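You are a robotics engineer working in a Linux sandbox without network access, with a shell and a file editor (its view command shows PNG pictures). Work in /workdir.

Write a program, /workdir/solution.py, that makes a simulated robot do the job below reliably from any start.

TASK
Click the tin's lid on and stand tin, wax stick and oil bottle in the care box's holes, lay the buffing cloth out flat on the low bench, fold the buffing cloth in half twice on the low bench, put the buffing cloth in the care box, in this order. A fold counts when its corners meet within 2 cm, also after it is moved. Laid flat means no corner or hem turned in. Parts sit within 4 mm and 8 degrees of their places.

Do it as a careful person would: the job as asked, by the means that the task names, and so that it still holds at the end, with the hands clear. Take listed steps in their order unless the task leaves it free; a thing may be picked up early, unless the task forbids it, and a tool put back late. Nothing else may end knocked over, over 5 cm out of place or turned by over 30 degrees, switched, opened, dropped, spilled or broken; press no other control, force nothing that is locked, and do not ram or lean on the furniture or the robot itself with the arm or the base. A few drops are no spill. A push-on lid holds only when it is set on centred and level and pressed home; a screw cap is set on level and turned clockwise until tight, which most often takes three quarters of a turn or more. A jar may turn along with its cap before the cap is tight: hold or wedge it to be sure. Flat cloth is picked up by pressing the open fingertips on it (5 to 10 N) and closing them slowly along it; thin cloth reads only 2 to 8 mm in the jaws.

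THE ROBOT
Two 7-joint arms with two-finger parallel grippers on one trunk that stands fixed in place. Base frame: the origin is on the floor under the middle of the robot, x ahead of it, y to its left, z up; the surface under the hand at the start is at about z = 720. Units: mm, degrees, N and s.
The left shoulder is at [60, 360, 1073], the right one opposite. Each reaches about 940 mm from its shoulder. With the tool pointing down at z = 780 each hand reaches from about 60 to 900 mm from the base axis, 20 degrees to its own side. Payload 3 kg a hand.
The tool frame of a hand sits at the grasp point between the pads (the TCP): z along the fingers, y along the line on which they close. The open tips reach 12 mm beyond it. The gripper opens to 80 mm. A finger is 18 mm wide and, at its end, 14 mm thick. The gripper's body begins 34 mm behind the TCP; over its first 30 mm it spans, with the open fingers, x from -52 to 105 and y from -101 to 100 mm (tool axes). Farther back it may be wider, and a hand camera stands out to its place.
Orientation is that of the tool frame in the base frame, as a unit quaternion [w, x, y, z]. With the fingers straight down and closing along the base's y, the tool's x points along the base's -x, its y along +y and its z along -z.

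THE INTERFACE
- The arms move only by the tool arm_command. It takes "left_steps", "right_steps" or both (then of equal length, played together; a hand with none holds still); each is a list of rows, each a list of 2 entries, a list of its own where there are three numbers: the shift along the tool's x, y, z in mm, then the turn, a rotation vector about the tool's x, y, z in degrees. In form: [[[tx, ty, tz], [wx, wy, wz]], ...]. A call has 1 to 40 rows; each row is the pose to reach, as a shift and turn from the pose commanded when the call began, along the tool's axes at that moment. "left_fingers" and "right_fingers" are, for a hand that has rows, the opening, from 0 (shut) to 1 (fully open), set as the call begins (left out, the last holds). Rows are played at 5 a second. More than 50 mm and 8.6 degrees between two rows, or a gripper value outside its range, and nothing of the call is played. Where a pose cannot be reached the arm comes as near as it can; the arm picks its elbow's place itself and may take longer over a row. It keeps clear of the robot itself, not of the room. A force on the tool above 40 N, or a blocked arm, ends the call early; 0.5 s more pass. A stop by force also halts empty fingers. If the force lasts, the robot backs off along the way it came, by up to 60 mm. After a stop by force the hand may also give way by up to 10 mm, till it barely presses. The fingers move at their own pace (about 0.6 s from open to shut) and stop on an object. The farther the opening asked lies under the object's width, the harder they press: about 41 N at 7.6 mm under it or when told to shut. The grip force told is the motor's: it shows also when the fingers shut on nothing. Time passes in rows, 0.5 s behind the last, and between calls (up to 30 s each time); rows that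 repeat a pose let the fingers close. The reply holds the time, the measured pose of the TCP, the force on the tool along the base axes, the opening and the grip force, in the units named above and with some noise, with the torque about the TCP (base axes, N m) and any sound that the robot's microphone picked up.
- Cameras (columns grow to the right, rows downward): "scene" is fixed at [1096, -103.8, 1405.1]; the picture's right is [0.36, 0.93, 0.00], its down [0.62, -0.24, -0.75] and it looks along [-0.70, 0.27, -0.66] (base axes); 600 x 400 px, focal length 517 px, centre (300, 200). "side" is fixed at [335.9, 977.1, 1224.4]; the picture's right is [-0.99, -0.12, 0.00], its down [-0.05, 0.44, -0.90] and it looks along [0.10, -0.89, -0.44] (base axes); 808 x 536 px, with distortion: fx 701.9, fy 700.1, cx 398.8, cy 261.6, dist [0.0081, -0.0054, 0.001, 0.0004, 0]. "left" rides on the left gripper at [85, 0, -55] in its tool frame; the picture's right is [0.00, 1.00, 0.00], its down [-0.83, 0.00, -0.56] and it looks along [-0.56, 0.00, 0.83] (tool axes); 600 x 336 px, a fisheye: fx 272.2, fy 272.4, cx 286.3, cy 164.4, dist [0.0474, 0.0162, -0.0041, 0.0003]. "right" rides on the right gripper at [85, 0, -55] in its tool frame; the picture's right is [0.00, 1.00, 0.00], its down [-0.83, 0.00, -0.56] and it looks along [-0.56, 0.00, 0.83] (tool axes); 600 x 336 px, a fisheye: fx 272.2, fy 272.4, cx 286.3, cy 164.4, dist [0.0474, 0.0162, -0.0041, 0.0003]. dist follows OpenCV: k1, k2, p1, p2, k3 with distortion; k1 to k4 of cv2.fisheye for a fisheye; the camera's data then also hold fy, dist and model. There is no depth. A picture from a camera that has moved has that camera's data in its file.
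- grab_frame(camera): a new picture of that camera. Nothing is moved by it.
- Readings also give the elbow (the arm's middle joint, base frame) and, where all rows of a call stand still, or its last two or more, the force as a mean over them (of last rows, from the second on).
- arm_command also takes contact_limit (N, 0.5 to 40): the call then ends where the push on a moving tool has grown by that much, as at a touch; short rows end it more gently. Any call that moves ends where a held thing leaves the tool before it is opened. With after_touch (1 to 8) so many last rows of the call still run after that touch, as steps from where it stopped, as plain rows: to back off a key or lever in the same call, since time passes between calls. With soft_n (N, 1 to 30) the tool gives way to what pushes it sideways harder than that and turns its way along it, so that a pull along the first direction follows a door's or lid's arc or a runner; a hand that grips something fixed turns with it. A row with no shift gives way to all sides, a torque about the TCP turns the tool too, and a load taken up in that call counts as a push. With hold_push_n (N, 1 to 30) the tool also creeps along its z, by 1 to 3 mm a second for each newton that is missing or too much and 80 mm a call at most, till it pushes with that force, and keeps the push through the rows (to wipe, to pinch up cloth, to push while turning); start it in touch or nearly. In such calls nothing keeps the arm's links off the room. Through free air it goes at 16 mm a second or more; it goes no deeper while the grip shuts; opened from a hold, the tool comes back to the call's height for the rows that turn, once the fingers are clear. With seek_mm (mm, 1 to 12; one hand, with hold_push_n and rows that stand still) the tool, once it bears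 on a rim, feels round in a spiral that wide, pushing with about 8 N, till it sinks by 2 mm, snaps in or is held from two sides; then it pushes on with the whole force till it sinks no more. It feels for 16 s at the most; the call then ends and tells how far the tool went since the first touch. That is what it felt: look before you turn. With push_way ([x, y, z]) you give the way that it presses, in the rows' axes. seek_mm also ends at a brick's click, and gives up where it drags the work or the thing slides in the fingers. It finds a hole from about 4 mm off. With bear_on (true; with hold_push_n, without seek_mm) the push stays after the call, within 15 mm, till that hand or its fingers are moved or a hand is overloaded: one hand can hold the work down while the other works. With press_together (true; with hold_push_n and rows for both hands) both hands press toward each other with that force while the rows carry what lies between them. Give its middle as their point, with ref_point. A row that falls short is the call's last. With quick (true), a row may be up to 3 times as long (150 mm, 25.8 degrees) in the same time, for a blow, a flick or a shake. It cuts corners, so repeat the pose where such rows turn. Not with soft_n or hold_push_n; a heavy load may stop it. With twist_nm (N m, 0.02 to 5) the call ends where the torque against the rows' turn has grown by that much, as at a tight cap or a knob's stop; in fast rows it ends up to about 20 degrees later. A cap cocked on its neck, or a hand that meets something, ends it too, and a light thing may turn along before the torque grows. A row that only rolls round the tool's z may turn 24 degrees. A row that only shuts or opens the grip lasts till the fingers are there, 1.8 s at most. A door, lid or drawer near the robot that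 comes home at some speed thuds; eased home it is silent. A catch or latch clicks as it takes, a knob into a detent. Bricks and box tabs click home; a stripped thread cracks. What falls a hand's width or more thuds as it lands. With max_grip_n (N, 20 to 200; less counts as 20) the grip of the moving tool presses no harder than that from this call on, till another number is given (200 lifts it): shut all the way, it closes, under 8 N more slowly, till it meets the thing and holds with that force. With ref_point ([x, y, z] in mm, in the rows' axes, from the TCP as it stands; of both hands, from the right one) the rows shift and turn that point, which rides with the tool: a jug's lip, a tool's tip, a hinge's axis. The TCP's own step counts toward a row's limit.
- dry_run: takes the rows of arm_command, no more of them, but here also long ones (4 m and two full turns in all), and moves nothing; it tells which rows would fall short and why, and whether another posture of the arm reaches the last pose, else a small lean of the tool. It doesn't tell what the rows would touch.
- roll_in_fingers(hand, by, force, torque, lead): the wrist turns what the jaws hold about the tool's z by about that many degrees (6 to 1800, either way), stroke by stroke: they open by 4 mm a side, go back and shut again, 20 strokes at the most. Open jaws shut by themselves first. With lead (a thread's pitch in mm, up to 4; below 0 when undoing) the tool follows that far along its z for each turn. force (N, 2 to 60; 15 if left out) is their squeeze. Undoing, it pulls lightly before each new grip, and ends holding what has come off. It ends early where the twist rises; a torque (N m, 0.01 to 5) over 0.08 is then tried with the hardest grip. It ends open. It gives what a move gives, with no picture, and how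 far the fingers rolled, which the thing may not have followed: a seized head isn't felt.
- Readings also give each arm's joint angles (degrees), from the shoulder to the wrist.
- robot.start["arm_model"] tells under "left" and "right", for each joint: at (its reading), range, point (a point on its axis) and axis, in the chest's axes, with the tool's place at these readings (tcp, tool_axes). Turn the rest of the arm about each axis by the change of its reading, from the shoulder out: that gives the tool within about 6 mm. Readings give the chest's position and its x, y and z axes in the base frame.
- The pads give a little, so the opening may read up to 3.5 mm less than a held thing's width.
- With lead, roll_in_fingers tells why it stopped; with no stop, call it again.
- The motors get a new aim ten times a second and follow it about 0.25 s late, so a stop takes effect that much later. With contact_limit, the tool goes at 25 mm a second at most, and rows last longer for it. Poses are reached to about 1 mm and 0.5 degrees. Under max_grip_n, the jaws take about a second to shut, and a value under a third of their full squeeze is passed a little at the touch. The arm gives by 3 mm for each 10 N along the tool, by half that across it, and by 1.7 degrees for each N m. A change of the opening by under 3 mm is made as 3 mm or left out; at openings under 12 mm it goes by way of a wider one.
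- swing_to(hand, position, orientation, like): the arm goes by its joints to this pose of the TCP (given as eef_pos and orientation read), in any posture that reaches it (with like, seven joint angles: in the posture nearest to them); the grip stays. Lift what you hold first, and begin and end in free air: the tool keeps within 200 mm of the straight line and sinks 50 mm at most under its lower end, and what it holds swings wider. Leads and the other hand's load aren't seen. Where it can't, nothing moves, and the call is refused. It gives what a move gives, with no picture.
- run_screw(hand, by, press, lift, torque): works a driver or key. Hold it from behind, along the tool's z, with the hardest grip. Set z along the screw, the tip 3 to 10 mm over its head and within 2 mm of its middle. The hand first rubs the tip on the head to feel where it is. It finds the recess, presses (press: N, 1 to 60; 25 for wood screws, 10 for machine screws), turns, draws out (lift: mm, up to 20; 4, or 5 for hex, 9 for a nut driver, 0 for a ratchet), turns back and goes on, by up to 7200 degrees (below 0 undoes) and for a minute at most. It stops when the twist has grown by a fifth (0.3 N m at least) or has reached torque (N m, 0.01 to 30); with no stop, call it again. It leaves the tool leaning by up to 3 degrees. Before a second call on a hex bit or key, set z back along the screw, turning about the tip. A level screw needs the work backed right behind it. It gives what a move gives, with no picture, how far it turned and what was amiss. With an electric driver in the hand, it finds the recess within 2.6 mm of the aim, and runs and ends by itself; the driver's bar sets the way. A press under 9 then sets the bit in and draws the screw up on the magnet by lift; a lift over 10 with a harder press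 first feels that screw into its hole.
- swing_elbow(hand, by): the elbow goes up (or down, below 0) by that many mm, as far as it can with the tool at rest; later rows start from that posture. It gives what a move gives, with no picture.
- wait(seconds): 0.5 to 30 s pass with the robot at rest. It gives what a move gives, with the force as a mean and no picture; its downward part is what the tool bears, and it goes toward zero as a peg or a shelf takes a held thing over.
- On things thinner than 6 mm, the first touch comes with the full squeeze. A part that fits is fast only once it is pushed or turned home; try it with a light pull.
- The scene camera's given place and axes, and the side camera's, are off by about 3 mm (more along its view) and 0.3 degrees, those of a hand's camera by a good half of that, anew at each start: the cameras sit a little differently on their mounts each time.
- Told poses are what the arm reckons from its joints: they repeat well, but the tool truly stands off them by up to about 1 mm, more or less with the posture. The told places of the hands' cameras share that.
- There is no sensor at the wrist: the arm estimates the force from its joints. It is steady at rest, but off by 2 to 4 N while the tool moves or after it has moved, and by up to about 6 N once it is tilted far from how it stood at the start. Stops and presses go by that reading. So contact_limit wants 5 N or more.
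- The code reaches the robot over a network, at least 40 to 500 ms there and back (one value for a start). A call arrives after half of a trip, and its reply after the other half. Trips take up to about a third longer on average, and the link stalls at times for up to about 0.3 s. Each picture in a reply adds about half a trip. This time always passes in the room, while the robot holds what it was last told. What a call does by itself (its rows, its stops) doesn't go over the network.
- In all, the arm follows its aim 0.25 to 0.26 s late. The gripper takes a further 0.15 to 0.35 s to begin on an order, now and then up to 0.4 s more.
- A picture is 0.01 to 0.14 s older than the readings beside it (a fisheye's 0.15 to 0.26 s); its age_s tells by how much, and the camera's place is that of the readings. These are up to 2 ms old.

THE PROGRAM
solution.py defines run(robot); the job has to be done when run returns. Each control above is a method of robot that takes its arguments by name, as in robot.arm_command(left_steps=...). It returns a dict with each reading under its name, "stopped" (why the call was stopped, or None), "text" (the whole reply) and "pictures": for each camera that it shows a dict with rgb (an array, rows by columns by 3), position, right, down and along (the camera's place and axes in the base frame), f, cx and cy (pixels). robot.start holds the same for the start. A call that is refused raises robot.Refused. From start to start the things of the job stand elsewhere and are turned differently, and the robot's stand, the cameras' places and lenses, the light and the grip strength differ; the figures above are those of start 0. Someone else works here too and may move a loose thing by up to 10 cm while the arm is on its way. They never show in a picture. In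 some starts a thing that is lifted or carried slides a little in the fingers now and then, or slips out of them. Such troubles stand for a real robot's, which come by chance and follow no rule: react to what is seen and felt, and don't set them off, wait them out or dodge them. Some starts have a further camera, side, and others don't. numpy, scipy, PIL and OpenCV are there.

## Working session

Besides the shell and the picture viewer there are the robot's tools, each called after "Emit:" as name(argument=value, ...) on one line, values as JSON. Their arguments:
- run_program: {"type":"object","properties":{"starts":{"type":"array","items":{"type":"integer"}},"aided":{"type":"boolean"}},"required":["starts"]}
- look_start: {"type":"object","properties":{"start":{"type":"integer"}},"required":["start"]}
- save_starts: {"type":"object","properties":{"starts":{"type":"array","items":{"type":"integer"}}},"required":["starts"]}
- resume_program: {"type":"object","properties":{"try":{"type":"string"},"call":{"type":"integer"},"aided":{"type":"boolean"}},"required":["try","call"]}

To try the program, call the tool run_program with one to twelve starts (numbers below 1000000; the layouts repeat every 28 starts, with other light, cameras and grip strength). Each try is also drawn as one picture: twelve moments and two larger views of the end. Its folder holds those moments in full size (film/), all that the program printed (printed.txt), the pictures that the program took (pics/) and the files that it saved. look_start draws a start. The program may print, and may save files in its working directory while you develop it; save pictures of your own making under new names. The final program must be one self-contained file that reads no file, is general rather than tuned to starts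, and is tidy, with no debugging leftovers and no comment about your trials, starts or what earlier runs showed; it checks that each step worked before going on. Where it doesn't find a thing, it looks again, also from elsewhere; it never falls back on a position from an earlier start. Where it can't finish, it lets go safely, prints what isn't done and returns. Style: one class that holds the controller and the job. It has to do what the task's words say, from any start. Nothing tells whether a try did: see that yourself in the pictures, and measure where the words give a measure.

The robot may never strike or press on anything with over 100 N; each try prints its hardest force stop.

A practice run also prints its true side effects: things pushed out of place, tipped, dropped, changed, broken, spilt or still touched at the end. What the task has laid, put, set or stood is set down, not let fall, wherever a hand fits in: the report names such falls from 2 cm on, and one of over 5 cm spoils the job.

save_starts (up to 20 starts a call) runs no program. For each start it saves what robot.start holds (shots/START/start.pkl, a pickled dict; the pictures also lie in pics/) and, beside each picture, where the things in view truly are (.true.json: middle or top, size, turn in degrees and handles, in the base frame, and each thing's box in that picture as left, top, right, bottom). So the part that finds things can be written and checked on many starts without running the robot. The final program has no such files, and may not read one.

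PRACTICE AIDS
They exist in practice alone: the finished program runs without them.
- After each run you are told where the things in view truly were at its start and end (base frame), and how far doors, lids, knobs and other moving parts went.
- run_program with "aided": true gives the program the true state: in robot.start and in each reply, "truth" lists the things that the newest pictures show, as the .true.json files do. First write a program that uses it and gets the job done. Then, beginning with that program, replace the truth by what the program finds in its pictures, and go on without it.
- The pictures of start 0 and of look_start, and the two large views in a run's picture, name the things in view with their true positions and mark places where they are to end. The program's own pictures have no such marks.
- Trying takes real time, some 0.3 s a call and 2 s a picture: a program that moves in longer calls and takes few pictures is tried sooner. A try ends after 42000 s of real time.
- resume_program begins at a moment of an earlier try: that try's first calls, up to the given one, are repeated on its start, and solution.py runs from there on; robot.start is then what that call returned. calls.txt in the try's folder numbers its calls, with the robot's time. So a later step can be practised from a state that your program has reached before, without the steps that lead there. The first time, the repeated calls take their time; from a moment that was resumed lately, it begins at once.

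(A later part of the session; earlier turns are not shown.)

```bash
cd /workdir; cat src/c_geom.py src/c_geom2.py src/e_sheet.py src/i_job.py src/z_dev.py dev/c2.py dev/c3.py
```

```text
def unit(v):
    return np.asarray(v, float) / np.linalg.norm(v)


def turn(axis, degrees):
    return Rotation.from_rotvec(unit(axis) * degrees, degrees=True).as_matrix()


def heading(degrees):
    return np.array([np.cos(np.radians(degrees)), np.sin(np.radians(degrees)), 0.0])


def azimuth(v):
    return np.degrees(np.arctan2(v[1], v[0]))


def wrap(degrees, period=360):
    return (degrees + period / 2) % period - period / 2


def angle_between(a, b):
    return np.degrees(Rotation.from_matrix(a.T @ b).magnitude())


def at(xy, z):
    return np.array([xy[0], xy[1], z], float)


def tool(camera_side, lean=0.0, toward=None):
    """Fingers down with the camera toward an azimuth; the tips then lean toward another (default: the same)."""
    down = np.column_stack([heading(camera_side), heading(camera_side - 90), -UP])
    return turn(heading((camera_side if toward is None else toward) - 90), lean) @ down


def project(picture, points):
    """Pixels (column, row) of points in a hand camera's fisheye picture."""
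    axes = np.array([picture['right'], picture['down'], picture['along']], np.float32)
    c = (points - picture['position']).astype(np.float32) @ axes.T
    r = np.hypot(c[..., 0], c[..., 1]) + 1e-6
    t = np.arctan2(r, c[..., 2])
    k1, k2, k3, k4 = (float(k) for k in picture['dist'])
    t2 = t * t
    s = t * (1 + t2 * (k1 + t2 * (k2 + t2 * (k3 + t2 * k4)))) / r
    return np.stack([picture['cx'] + picture['f'] * c[..., 0] * s, picture['cy'] + picture['fy'] * c[..., 1] * s], -1)


def sample(image, pixels):
    return cv2.remap(image, pixels.astype(np.float32), None, cv2.INTER_LINEAR)


def grid(low, high, z, step):
    """Points of a level plane; rows run along x and columns along y."""
    x, y = np.meshgrid(np.arange(low[0], high[0], step), np.arange(low[1], high[1], step), indexing='ij')
    return np.stack([x, y, np.full(x.shape, float(z))], -1)


def twist(hand, position, axes):
    """Splits a tool's turn into its lean (a rotation vector) and its camera's azimuth, unwound as the wrist needs."""
    normal = np.cross(-UP, axes[:, 2])
    lean = normal / max(np.linalg.norm(normal), 1e-9) * np.degrees(np.arccos(np.clip(-axes[2, 2], -1, 1)))
    side = azimuth(Rotation.from_rotvec(-lean, degrees=True).apply(axes[:, 0]))
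    middle = wrist_middle(hand, position)
    return lean, middle + wrap(side - middle)


def wrist_middle(hand, position):
    """The camera's azimuth with the last joint in the middle of its range."""
    return azimuth(position[:2] - SHOULDER[hand]) + (135 if hand == 'left' else 225)


def extension(hand, pose):
    """How far the wrist stands from the shoulder; the arm works well from about 230 to 710 mm."""
    back = pose[0] - 207 * pose[1][:, 2] - at(SHOULDER[hand], 1073)
    along = back @ pose[1][:, 2]
    return np.hypot(along, np.linalg.norm(back - along * pose[1][:, 2]) - 88)


def at_ease(hand, pose):
    return 230 < extension(hand, pose) < 712 and abs(twist(hand, *pose)[1] - wrist_middle(hand, pose[0])) < 150


def rows_needed(hand, start, end, step, pace):
    (lean0, side0), (lean1, side1) = twist(hand, *start), twist(hand, *end)
    degrees = np.linalg.norm(lean1 - lean0) + abs(side1 - side0)
    return max(1, int(np.ceil(max(np.linalg.norm(end[0] - start[0]) / step, degrees / pace))))


def between(hand, start, end, count):
    (lean0, side0), (lean1, side1) = twist(hand, *start), twist(hand, *end)
    return [(start[0] + t * (end[0] - start[0]),
             Rotation.from_rotvec(lean0 + t * (lean1 - lean0), degrees=True).as_matrix()
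             @ tool(side0 + t * (side1 - side0))) for t in np.arange(1, count + 1) / count]


def raised(pose, by):
    return pose[0] + by * UP, pose[1]


def hand_gap(pose, opening, points):
    """The least distance between some points and the hand, which is taken as a few boxes."""
    half = opening / 2
    boxes = np.array([[(-23, 0, -100), (23, 101, -34)], [(-52, 0, -84), (-22, 17, -44)],
                      [(72, 0, -85), (112, 22, -47)], [(-55, 0, -280), (55, 55, -100)],
                      [(-9, half, -12), (9, half + 14, 12)], [(-11, half, -34), (11, half + 27, -12)]])
    local = (points - pose[0]) @ pose[1]
    local[:, 1] = abs(local[:, 1])
    beyond = np.maximum(np.maximum(boxes[:, :1] - local, local - boxes[:, 1:]), 0)
    return np.linalg.norm(beyond, axis=2).min()


def largest_patch(mask):
    """The pixels (column, row) round the largest patch of a mask."""
    mask = cv2.morphologyEx(mask.astype(np.uint8), cv2.MORPH_OPEN, np.ones((3, 3), np.uint8))
    contours = cv2.findContours(mask, cv2.RETR_EXTERNAL, cv2.CHAIN_APPROX_NONE)[0]
    contour = max(contours, key=cv2.contourArea, default=None)
    if contour is None or cv2.contourArea(contour) < 300:
        raise RuntimeError('the cloth is not to be seen')
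    return contour[:, 0]


def cloth_outline(pictures, middle, reach, step, z=BENCH + 2):
    """The outline of the cloth on a level plane, within some reach of a point."""
    plane = grid(middle[:2] - reach, middle[:2] + reach, z, step)
    votes = sum(sample(evidence(picture, 'cloth'), project(picture, plane)) for picture in pictures)
    columns, rows = largest_patch(votes > 0).T
    return plane[rows, columns]


def area(outline):
    return cv2.contourArea(outline[:, :2].astype(np.float32))


def corner(outline, toward):
    """The point of an outline that sticks out most toward an azimuth, and whether it is a clean right angle."""
    around = np.roll(outline, -np.argmax(outline @ heading(toward)), 0)
    tip, hems, offsets = around[0], [], []
    for side in (around, around[::-1]):
        distance = np.linalg.norm(side - tip, axis=1)
        points = side[np.argmax(distance > 10):np.argmax(distance > 55)]
        if len(points) < 5:
            return SimpleNamespace(point=tip, clean=False)
        hem = unit(points[-3:].mean(0) - points[:3].mean(0))
        hems.append(hem)
        offsets.append(abs(np.cross(points - tip, hem)[:, 2]).max())
    log('    corner', tip[:2].round(), 'angle %.0f' % np.degrees(np.arccos(hems[0] @ hems[1])), np.round(offsets, 1))  #D
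    return SimpleNamespace(point=tip, clean=abs(hems[0] @ hems[1]) < 0.3 and max(offsets) < 7)


def quad(outline):
    """The four corners of a sheet (near right, near left, far left, far right), and how far its hems stray."""
    yaw = wrap(cv2.minAreaRect(outline[:, :2].astype(np.float32))[2], 90)
    corners = np.array([outline[np.argmax(outline @ heading(yaw + side))] for side in (225, 135, 45, 315)])
    polygon = corners[:, :2].astype(np.float32)
    return corners, max(abs(cv2.pointPolygonTest(polygon, (float(x), float(y)), True)) for x, y, _ in outline[::3])


def sides(corners):
    """Lengths of the near, left, far and right sides."""
    return np.linalg.norm(np.roll(corners, -1, 0) - corners, axis=1)


def lowest_sight(picture):
    """The line of sight to the lowest tip of the hanging cloth."""
    pixels = largest_patch(evidence(picture, 'cloth') > 0)
    matrix = np.array([[picture['f'], 0, picture['cx']], [0, picture['fy'], picture['cy']], [0, 0, 1]])
    flat = cv2.fisheye.undistortPoints(pixels[None].astype(float), matrix, np.array(picture['dist'], float))[0]
    sights = flat @ np.array([picture['right'], picture['down']]) + picture['along']
    return unit(sights[np.argmin(sights[:, 2] / np.hypot(sights[:, 0], sights[:, 1]))])


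def meeting(origins, sights):
    """The point nearest to some lines, and how far it is off them."""
    across = np.eye(3) - np.einsum('ij,ik->ijk', sights, sights)
    point = np.linalg.solve(across.sum(0), np.einsum('ijk,ik->j', across, origins))
    return point, np.linalg.norm(np.einsum('ijk,ik->ij', across, point - origins), axis=1).max()

    # ---------------------------------------------------------------- the job

    def take_stock(self):
        """Looks where the box stands, and if that is news, where the things are."""
        if self.find_box():
            names = ['tin'] if self.lid_on else ['lid', 'open tin']
            self.survey([name for name in names + ['stick', 'bottle'] if not (self.load and self.load.name == name)
                         and not (name in self.things and self.in_hole(name, self.things[name]))])

    def recover(self):
        """After a step with the small things has failed: sets down what is still held, and frees the hands."""
        self.stay(SHOULDER, 3)
        if self.load and self.opening(self.load.hand) < 8:
            self.load = None
        for hand in SHOULDER:
            holds = self.load and self.load.hand == hand
            self.move({hand: raised(self.aim[hand], max(900 - self.aim[hand][0][2], 0))},
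                      fingers=None if holds else {hand: 80})
        if self.load and self.load.hand == 'right':
            self.put_aside()
        self.take_stock()
        if self.load:
            self.put_aside()

    def persist(self, step, *arguments, tries=4):
        for _ in range(tries - 1):
            try:
                return step(*arguments)
            except RuntimeError as error:
                log('ERROR', error)  #D
                self.recover()
        return step(*arguments)


import pickle, time, traceback
DEV = SimpleNamespace(n=0, truth=None, t=time.time())
TRUE = {'open tin': 'polish tin', 'tin': 'polish tin', 'lid': 'polish lid', 'stick': 'wax stick', 'bottle': 'oil bottle', 'cloth': 'buffing cloth', 'box': 'care box'}
def log(*a):
    with open('log.txt', 'a') as f: print(*a, file=f)
def true(name):
    for t in DEV.truth or []:
        if t['name'] == TRUE[name] and 'centre' in t: return t
def dev_call(job, paths, first, options):
    DEV.n += 1; r = job.reading; DEV.truth = r.get('truth')
    known = ('eef_pos', 'orientation', 'force', 'torque', 'opening', 'angles', 'elbow', 'chest', 'clock', 'text', 'pictures', 'truth', 'stopped', 'joints allow', 'stops so far')
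    extra = {k: v for k, v in r.items() if not any(w in k for w in known)}
    for h, p in paths.items():
        pm, rm = job.pose(h); g = p[first:first + 40][-1]
        log(f'  #{DEV.n} {h[0]} t={r["clock"]} rt={time.time()-DEV.t:.0f} n={len(p)} {",".join(k[:6] for k in options)} at {pm.round()} err {(pm-g[0]).round(1)} {angle_between(rm, g[1]):.1f} F {np.round(r[h+"_contact_force"])} op {r[h+"_opening"]} J {np.round(r[h+"_joint angles"]).astype(int).tolist()} {r["stopped"] or ""} {extra or ""}')
def dev_dry(job, hand, poses, reply):
    DEV.n += 1
    bad = [v for k, v in reply.items() if 'fall short' in k]
    if bad: log(f'  #{DEV.n} dry {hand} {poses[-1][0].round()} side {twist(hand, *poses[-1])[1]:.0f} FAIL', str(bad)[:140])
def dev_picture(job, hand, picture, reply):
    DEV.n += 1; DEV.truth = reply.get('truth')
    import inspect
    note = [f.function for f in inspect.stack()[2:5] if f.function not in ('look', '<listcomp>')][0]
    log(f'  #{DEV.n} picture {hand} {note}', ' '.join(f"{k[0]}{np.array(true(k)['centre']).astype(int).tolist()}/{true(k)['tilt']}" for k in ('tin', 'lid', 'stick', 'bottle') if true(k)) if not getattr(DEV, 'cloth', 0) else '')
    if getattr(DEV, 'cloth', 0) and true('cloth'): t = true('cloth'); log('     cloth', np.array(t['own_corners']).astype(int).tolist(), 'top', t['top_z'], 'open', t['lies_open'])
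    pickle.dump({'pic': picture, 'truth': DEV.truth, 'white': job.white[hand], 'load': job.load and dict(vars(job.load)), 'last': {k: v for k, v in job.reading.items() if k not in ('pictures', 'text', 'arm_model')}}, open(f'p{DEV.n:03d}_{note}.pkl', 'wb'))
def dev_thing(job, name, pose, note):
    t = true(name)
    if pose is None: return log('   ', note, name, 'None')
    log('   ', note, name, pose.middle.round(1), 'tilt %.0f az %.0f match %.2f' % (tilt(pose), azimuth(pose.axes[:, 2 if tilt(pose) > 1 else 0]), pose.match), t and f"err {(pose.middle - t['centre']).round(1)} true tilt {t['tilt']}")
def dev_cloth():
    t = true('cloth')
    if not t: return ''
    K = np.array(t['own_corners'], float)
    return 'TRUE open %.2f top %.0f sides %s diag %s z %s' % (t['lies_open'], t['top_z'], sides(K).round().astype(int).tolist(), np.linalg.norm(K[:2] - K[2:], axis=1).round().astype(int).tolist(), (K[:, 2] - 720).astype(int).tolist())

def closeups(job, middle, name):
    log('  ==', name)
    for side, slant in ((90, 0), (180, 15)):
        pose = job.viewpoint(at(middle, BENCH), 260, side, slant)
        if at_ease('left', pose): job.look('left', pose)

def orient(corners, stray, name):
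    log('  ', name, sides(corners).round(), 'stray %.0f' % stray)
    return corners

def run(robot):
    import os, re
    m = re.search(r'start(\d+)', os.getcwd()); v = int(m.group(1)) if m else int(os.environ.get('V', 0))
    DEV.w = (40, 50)[v % 2]; DEV.press = (9, 15)[v // 2 % 2]; DEV.wipe = v // 4 % 2; DEV.rounds = 6
    log('variant', {k: x for k, x in vars(DEV).items() if k not in ('truth', 't', 'n')})
    job = CareBoxJob(robot)
    try:
        job.take_stock()
        if not os.environ.get('NORIGID'):
            job.persist(job.close_tin)
            for name in HOLES: job.persist(job.stow, name)
            job.find_box()
    except Exception as e:
        log('FATAL', traceback.format_exc()[-500:])
        job.load = None; job.recover()
    DEV.cloth = 1
    for attempt in range(2):
      try:
        corners = job.flatten()
        log('  == flat'); job.overlook(corners.mean(0) + (30, 0, 0), 330, 180)
        job.fold_once(corners)
        corners = orient(*quad(job.see_cloth()), 'folded')
        closeups(job, corners.mean(0), 'halved')
        job.fold_again(corners)
        corners = orient(*quad(job.see_cloth()), 'folded twice')
        closeups(job, corners.mean(0), 'quartered')
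        job.put_in_box(corners)
        log('  == boxed'); job.overlook(job.in_box(20, -40, FLOOR), 250, 180)
        job.overlook(job.in_box(20, 0, FLOOR), 440, 180)
        return
      except Exception as e:
        log('FATAL', traceback.format_exc()[-400:])
        if job.reading['clock'] > 520: return
        job.drop_cloth()

def closeups(job, middle, name):
    log('  ==', name)
    for side, slant in ((90, 0),):
        pose = job.viewpoint(at(middle, BENCH), 260, side, slant)
        if at_ease('left', pose): job.look('left', pose)

def orient(corners, stray, name):
    log('  ', name, sides(corners).round(), 'stray %.0f' % stray, dev_cloth())
    return corners

def run(robot):
    import os, re
    m = re.search(r'start(\d+)', os.getcwd()); v = int(m.group(1)) if m else int(os.environ.get('V', 0))
    k = STARTS.index(v) if v in STARTS else v
    DEV.w = 40; DEV.press = 8; DEV.wipe = k % 2; DEV.rounds = 9; DEV.back = (0, 12)[k // 2 % 2]
    DEV.out = (3, 8)[k // 4 % 2]; DEV.wipe_n = (8, 5, 5)[k // 4 % 3]; DEV.shake = k % 2
    DEV.modes = (['side', 'off'], ['off', 'side'], ['end', 'side', 'off'])[k % 3]; DEV.heaps = 0
    log('variant', {k: x for k, x in vars(DEV).items() if k not in ('truth', 't', 'n')})
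    def enough(last, corners):
        if job.reading['clock'] > LIMIT: raise TimeoutError('time')
        return last[-2:] == ['smooth'] * 2 and sides(corners).min() > 315
    DEV.enough = enough
    job = CareBoxJob(robot)
    job.take_stock()
    DEV.cloth = 1
    try:
        corners = job.flatten()
        log('  == flat')
        job.fold_once(corners)
        corners = orient(*quad(job.see_cloth()), 'folded')
        closeups(job, corners.mean(0), 'halved')
        job.fold_again(corners)
        corners = orient(*quad(job.see_cloth()), 'folded twice')
        closeups(job, corners.mean(0), 'quartered')
        job.put_in_box(corners)
        job.overlook(job.in_box(20, -40, FLOOR), 250, 180); log('  == boxed', dev_cloth())
    except Exception as e:
        log('FATAL', traceback.format_exc()[-400:])
STARTS = [112, 113, 117, 118, 120, 121, 122, 123, 125, 126, 129, 133]
LIMIT = 300
```

```bash
cd /workdir; cat src/g_rigid.py
```

```text
    # ---------------------------------------------------------------- finding the box and the things

    def in_box(self, x, y, z):
        return self.box.middle + self.box.axes @ (x, y, z)

    def seat(self, name):
        return self.in_box(*HOLES[name][:2], FLOOR + height(name) / 2)

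    def in_hole(self, name, pose):
        return name in HOLES and tilt(pose) < 1 and np.linalg.norm(pose.middle - self.seat(name)) < 5

    def find_box(self):
        """Finds the box, and how far the left camera sits off its told place; tells whether the box has been moved."""
        self.park('right')
        old = self.box
        stowed = [name for name, pose in self.things.items() if self.in_hole(name, pose)]
        for target in (old.middle + (30, 80, 0) if old else (540, 60), (540, -120), (560, 240), (660, 60), (440, 0)):
            box = spot_box(self.overlook(at(target, INSERT), 440, 180))
            if not box:
                continue
            if self.bench is None:
                self.bench = at(box.middle, BENCH)
            over = box.middle + box.axes @ (5, 116, INSERT + 150 + (60 if self.load else 0))
            box, error, contrast = fit_box([self.look('left', (over, tool(side))) for side in (235, 145, 55)], box)
            log('box', box.middle.round(1), round(azimuth(box.axes[:, 0]), 1), 'camera', error.round(1), 'contrast %.2f' % contrast)  #D
            if contrast > 0.4:
                self.box = box
                self.camera_error['left'] += error
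                self.things.update({name: SimpleNamespace(middle=self.seat(name), axes=box.axes) for name in stowed})
                return old is None or np.linalg.norm(box.middle - old.middle) > 5
        raise RuntimeError('the care box was not found')

    def confirm_box(self, picture):
        box, _, contrast = fit_box([picture], self.box)
        shift = box.middle + 116 * box.axes[:, 1] - self.in_box(0, 116, 0)
        log('    box check', shift.round(1), 'contrast %.2f' % contrast)  #D
        if contrast < 0.3 or np.linalg.norm(shift) > 5:
            raise RuntimeError('the box has been moved')

    def survey(self, names, around=None):
        """Looks for things from three sides: all over the board and the bench, or close round a point."""
        self.rise('left', 880)
        self.unwind('left')
        if around is None:
            views = [(self.in_box(-20, 200, BOARD), 320, 90, 30), (self.in_box(0, 200, BOARD), 320, 180, 30),
                     (self.in_box(50, 150, BOARD), 430, 180, 0)]
        else:
            views = [(around, 260, 80, 15), (around, 260, 190, 15), (around, 280, 135, -10),
                     (around, 300, 180, 35), (around, 300, 120, 35)]
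        poses = [pose for pose in (self.viewpoint(*view) for view in views) if at_ease('left', pose)][:3]
        pictures = [self.look('left', pose) for pose in poses if self.can_follow('left', [pose])][::-1]
        for name in names:
            self.things.pop(name, None)
        for name in sorted(names, key=list(PROFILES).index):
            pose = search(name, pictures, self.box, self.things) if len(pictures) > 1 else None
            dev_thing(self, name, pose, 'survey')  #D
            if pose and pose.match > (0.5 if name == 'lid' else 0.08):
                self.things[name] = pose

    def find(self, name):
        """Makes sure that a thing's place is known; unless it stands upright, it is looked at from close by."""
        for around in (None, self.in_box(-60, 330, BOARD), self.in_box(200, 200, BOARD), self.in_box(0, 0, BOARD)):
            if name not in self.things:
                self.survey([name], around)
        if name in self.things and tilt(self.things[name]) > 1:
            self.survey([name], self.things[name].middle)
        if name not in self.things:
            raise RuntimeError(f'the {name} was not found')
        return self.things[name]

    def confirm(self, name, picture):
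        """Refits a thing in a close picture, and tells how far it moved; forgets it if it is no longer there."""
        old = self.things.pop(name)
        middle, spread = old.middle, np.array([4, 4, 0, 0, 0, 8])
        if tilt(old) < 1:
            middle = at(middle, terrain(self.box, outside(name, old)).max() + height(name) / 2)
        above = RIM - 4 if self.in_hole(name, old) else 0
        pose = climb(matcher(name, [picture], 4, self.things, above=above), middle, old.axes, spread)
        pose = climb(matcher(name, [picture], 1.5, self.things, above=above), pose.middle, pose.axes, spread / 4, 8, 30)
        dev_thing(self, name, pose, 'confirm')  #D
        if pose.match < (0.6 if name == 'lid' else 0.15):
            raise RuntimeError(f'the {name} is no longer in its place')
        self.things[name] = pose
        return np.linalg.norm(pose.middle - old.middle)

    def obstacles(self, name, pose, ground):
        """Points of what stands round a pose, but for the named thing and the ground that it rests on."""
        points = grid(pose[0] - 250, pose[0] + 250, 0, 3).reshape(-1, 3)
        points[:, 2] = terrain(self.box, points)
        level = points[:, 2] <= ground + 1
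        points[level & (np.linalg.norm(points[:, :2] - pose[0][:2], axis=1) < 75), 2] -= 10
        keep = ~level | (np.arange(len(points)) % 7 == 0)
        return np.vstack([points[keep]] + [outside(other, p) for other, p in self.things.items() if other != name])

    def choose(self, hand, name, poses, width, ground, before=(), enough=8):
        """Of some poses, the first that is clear enough of all else and in reach; failing that, the clearest."""
        gaps = [min(hand_gap(pose, width, self.obstacles(name, pose, ground)), enough) for pose in poses]
        order = [k for k in np.argsort(np.negative(gaps), kind='stable') if gaps[k] > 0.5 and at_ease(hand, poses[k])]
        for k in order[:10]:
            if self.can_follow(hand, [*before, raised(poses[k], 100), poses[k]]):
                log('   chose', k, 'gap %.1f' % gaps[k], 'side %.0f' % twist(hand, *poses[k])[1])  #D
                return poses[k]
        return None

    # ---------------------------------------------------------------- picking and placing

    def grip_poses(self, name, lean=0):
        """Ways to take a thing: from above if it stands, else across it with the hand leaning toward its top."""
        thing = self.things[name]
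        axis = thing.axes[:, 2]
        if tilt(thing) < 1:
            point = thing.middle + (GRIP_HEIGHT[name] - height(name) / 2) * UP
            sides = np.arange(45, 300, 15.0) if name != 'stick' else azimuth(thing.axes[:, 0]) + np.arange(0, 360, 90)
            return [(point, tool(side)) for side in sorted(sides, key=lambda side: abs(wrap(side - 165)))]
        point = thing.middle + axis * (height(name) / 2 - (12 if squat(name) else 18))
        point[2] = max(point[2], outside(name, thing)[:, 2].min() + 14.5 + 9 * np.sin(np.radians(lean)))
        return [(point, tool(azimuth(axis) + flip, lean, azimuth(-axis))) for flip in (0, 180)]

    def ground_under(self, name):
        return terrain(self.box, outside(name, self.things[name])).min()

    def pick(self, hand, name, grip):
        """Takes a thing by the given pose, which follows the thing if a last look shows it a little elsewhere."""
        width = 2 * radius(name)
        self.rise(hand, 865)
        hover = raised(grip, max(outside(name, self.things[name])[:, 2].max() + 45 - grip[0][2], 60))
        self.move({hand: (at(grip[0], max(hover[0][2], 865)), grip[1])}, {hand: hover}, rest=2, fingers={hand: 80})
        old = self.things[name]
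        if self.confirm(name, self.picture(hand)) > 12:
            raise RuntimeError(f'the {name} has been moved')
        thing = self.things[name]
        spin = thing.axes @ old.axes.T if name == 'stick' or tilt(thing) > 1 else np.eye(3)
        grip = thing.middle + spin @ (grip[0] - old.middle), spin @ grip[1]
        self.settle(hand, raised(grip, 32), fingers={hand: min(width + 18, 80)})
        if self.move({hand: grip}, step=8, contact_limit=8):
            self.things.pop(name)
            raise RuntimeError(f'the fingers met something on the way to the {name}')
        self.stay([hand], 3, 0)
        del self.things[name]
        if abs(self.opening(hand) - width + 1) > 5:
            raise RuntimeError(f'the {name} is not in the fingers')
        position, axes = self.pose(hand)
        middle = (thing.middle - position) @ axes * (1, 0, 1)
        self.load = SimpleNamespace(name=name, hand=hand, middle=middle, axes=axes.T @ thing.axes)

    def holding_at(self, middle, axes):
        """The hand's pose, turned as given, that puts the middle of its load at a point."""
        return middle - axes @ self.load.middle, axes

    def carry(self, pose, over=0):
        """Carries the load to a pose, clear of what stands on the way."""
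        hand, name = self.load.hand, self.load.name
        start = self.aim[hand]
        way = np.linspace(start[0], pose[0], 20)
        tops = [outside(other, thing)[:, 2].max() for other, thing in self.things.items()
                if np.linalg.norm(way[:, :2] - thing.middle[:2], axis=1).min() < 85]
        z = max(max([RIM, *tops]) + 14 + GRIP_HEIGHT[name], 820, start[0][2] + over)
        self.move({hand: (at(start[0], z), start[1])}, {hand: (at(pose[0], max(z, pose[0][2])), pose[1])},
                  {hand: pose}, step=30, rest=2)

    def release(self, spare=20):
        hand, self.load = self.load.hand, None
        self.stay([hand], 2, min(self.opening(hand) + spare, 80))
        position, axes = self.aim[hand]
        self.move({hand: (position - 35 * axes[:, 2], axes)}, step=12)

    def set_down(self, pose):
        """Sets the load down at a pose, by touch, and lets go."""
        hand, name = self.load.hand, self.load.name
        self.carry(raised(pose, 15))
        self.move({hand: raised(pose, -12)}, step=4, contact_limit=6)
        position, axes = self.pose(hand)
        self.things[name] = SimpleNamespace(middle=position + axes @ self.load.middle, axes=axes @ self.load.axes)
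        self.release()

    def free_spots(self, name):
        """Places on the bench in front of the board that the left hand reaches with ease."""
        spots = [self.in_box(x, y, BENCH) for x in (215, 245, 275) for y in (150, 200, 100, 50, 0, -50)]
        spots = [spot for spot in spots if np.linalg.norm(spot[:2] - SHOULDER['left']) < 775
                 and all(np.linalg.norm(spot[:2] - p.middle[:2]) > 90 for o, p in self.things.items() if o != name)]
        return sorted(spots, key=lambda spot: np.linalg.norm(spot[:2] - SHOULDER['left']) > 730)

    def resting_poses(self, name, grip, lean, sides):
        """Poses of a hand with this grip that rest the thing on a free spot, leaning as given toward each side."""
        thing = self.things[name]
        axis = thing.axes[:, 2]
        spin = azimuth(axis) if tilt(thing) > 1 else azimuth(grip[1][:, 0])
        tip = turn(heading(spin + 90), lean - tilt(thing))
        lowest = ((outside(name, thing) - grip[0]) @ tip.T)[:, 2].min()
        poses = []
        for spot in self.free_spots(name):
            for side in sides:
                change = turn(UP, side - spin) @ tip
                poses.append((at(spot + change @ (grip[0] - thing.middle), BENCH - lowest), change @ grip[1]))
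        return poses

    def stand_up(self, name):
        """Moves a thing to a free spot: upright if a hand can manage that, else lying so that it can next time."""
        slope, width, ground = tilt(self.things[name]), 2 * radius(name) + 18, self.ground_under(name)
        rock = 22 if squat(name) else 0
        if slope < 50:
            ways = [(hand, min(slope, lean), 0, range(55, 415, 45)) for hand in SHOULDER for lean in (30, 15, 0)]
        else:
            ways = [('left', 24, rock, (55, 40, 70)), ('left', 0, 90, (55,)), ('right', 0, 90, (55, 145, 190))]
        self.unwind('left')
        for hand, lean, end_lean, sides in ways:
            if hand == 'right':
                self.park('left')
            for option in self.grip_poses(name, lean)[:1 if end_lean < 90 < 2 * slope else 6]:
                grip = self.choose(hand, name, [option], width, ground, enough=3)
                rest = grip and self.choose(hand, name, self.resting_poses(name, grip, end_lean, sides), width, BENCH,
                                            [raised(grip, 100)])
                if rest:
                    self.pick(hand, name, grip)
                    self.set_down(rest)
                    if hand == 'right':
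                        self.park(hand)
                    return self.survey([name], self.things[name].middle)
        self.things.pop(name)
        raise RuntimeError(f'no hand can get at the {name}')

    def standing(self, name, firmly=False):
        """Has a thing stand upright in the left hand's reach, and if asked wholly on one level, as it must to be pressed on."""
        for _ in range(4):
            thing = self.find(name)
            ring = thing.middle + (radius(name) - 2) * np.array([heading(a) for a in range(0, 360, 20)])
            handy = at_ease('left', (at(thing.middle, 880), tool(180)))
            if tilt(thing) < 1 and handy and not (firmly and np.ptp(terrain(self.box, ring)) > 0):
                return
            self.stand_up(name)
        raise RuntimeError(f'the {name} does not stand')

    def take(self, name):
        self.unwind('left')
        grip = self.choose('left', name, self.grip_poses(name), 2 * radius(name) + 18, self.ground_under(name))
        if grip is None:
            self.things.pop(name)
            raise RuntimeError(f'the left hand cannot get at the {name}')
        self.pick('left', name, grip)

    def put_aside(self):
        """Sets the load down on a free spot, turned as it is."""
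        hand, name = self.load.hand, self.load.name
        axes = self.aim[hand][1]
        lowest = outside(name, SimpleNamespace(middle=0, axes=axes @ self.load.axes))[:, 2].min()
        poses = [self.holding_at(at(spot, BENCH - lowest), axes) for spot in self.free_spots(name)]
        pose = self.choose(hand, name, poses, 2 * radius(name) + 18, BENCH)
        if pose is None:
            raise RuntimeError(f'there is no free spot for the {name}')
        self.set_down(pose)

    # ---------------------------------------------------------------- lid, tin, wax stick and bottle

    def over_tin(self, axes):
        """The hand's pose, turned as given, with the lid in it home on the tin."""
        rise = height('tin') - height('open tin') / 2 - height('lid') / 2
        return self.holding_at(self.things['open tin'].middle + rise * UP, axes)

    def press_lid(self, home):
        """Sets the lid on, feels for the rim if it sits high, and presses; tells whether it clicked."""
        self.settle('left', raised(home, 16))
        self.sounds = ''
        self.move({'left': raised(home, -6)}, step=3, contact_limit=6)
        log('   lid touch', (self.pose('left')[0] - home[0]).round(1))  #D
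        if self.pose('left')[0][2] > home[0][2] + 4:
            self.stay(['left'], 3, hold_push_n=10, seek_mm=4)
            log('   lid seek', (self.pose('left')[0] - home[0]).round(1))  #D
        if 'snap' not in self.sounds and self.pose('left')[0][2] < home[0][2] + 4:
            self.stay(['left'], 8, hold_push_n=30)
            if 'snap' not in self.sounds:
                self.move({'left': raised(self.aim['left'], -16)}, step=1, contact_limit=40)
        log('   lid pressed', (self.pose('left')[0] - home[0]).round(1), self.sounds)  #D
        return 'snap' in self.sounds

    def close_tin(self):
        """Clicks the lid on, and is left holding the shut tin by it."""
        self.standing('open tin', firmly=True)
        self.standing('lid')
        self.take('lid')
        side = azimuth(self.aim['left'][1][:, 0])
        sides = sorted(np.arange(45, 300, 15.0), key=lambda s: abs(wrap(s - side)))
        home = self.choose('left', 'open tin', [self.over_tin(tool(s)) for s in sides], 70, BOARD)
        if home is None:
            raise RuntimeError('the lid cannot be brought over the tin')
        for shift in (0, 2.5, -2.5):
            self.carry(raised(home, 70))
            if self.confirm('open tin', self.picture('left')) > 12:
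                raise RuntimeError('the tin has been moved')
            home = self.over_tin(home[1])
            if self.press_lid((home[0] + shift * home[1][:, 0], home[1])):
                position, axes = self.pose('left')
                self.load.name, self.lid_on = 'tin', True
                self.load.middle = (self.things.pop('open tin').middle + 2 * UP - position) @ axes * (1, 0, 1)
                self.load.middle[2] = GRIP_HEIGHT['tin'] - height('tin') / 2
                return self.move({'left': raised(self.aim['left'], 30)})
        raise RuntimeError('the lid did not click')

    def stow(self, name):
        """Stands a thing in its hole."""
        if not self.load:
            if self.in_hole(name, self.find(name)):
                return
            self.standing(name)
            self.take(name)
        axes = self.aim['left'][1]
        if name == 'stick':
            spins = wrap(azimuth(self.box.axes[:, 0]) - azimuth((axes @ self.load.axes)[:, 0]) + np.arange(0, 360, 90))
        else:
            spins = np.arange(-180, 180, 6.0)
        poses = [self.holding_at(self.seat(name), turn(UP, spin) @ axes) for spin in sorted(spins, key=abs)]
        home = self.choose('left', name, poses, self.opening('left') + 7, FLOOR, enough=3)
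        if home is None:
            raise RuntimeError(f'the {name} cannot be brought over its hole')
        depth = INSERT - FLOOR
        self.carry(raised(home, depth + 30))
        self.confirm_box(self.picture('left'))
        self.settle('left', raised(home, depth + 6))
        self.move({'left': raised(home, -6)}, step=3, contact_limit=6)
        log('   insert', name, (self.pose('left')[0] - home[0]).round(1))  #D
        if self.pose('left')[0][2] > home[0][2] + 5:
            self.stay(['left'], 3, hold_push_n=8, seek_mm=4)
            log('   seek', name, (self.pose('left')[0] - home[0]).round(1))  #D
        if self.pose('left')[0][2] > home[0][2] + 10:
            raise RuntimeError(f'the {name} did not go into its hole')
        self.things[name] = SimpleNamespace(middle=self.seat(name), axes=self.box.axes)
        self.release(7)
        self.move({'left': raised(home, 70)}, rest=2, fingers={'left': 80})
        self.confirm(name, self.picture('left'))
        if not self.in_hole(name, self.things[name]):
            del self.things[name]
            raise RuntimeError(f'the {name} does not stand in its hole')
```

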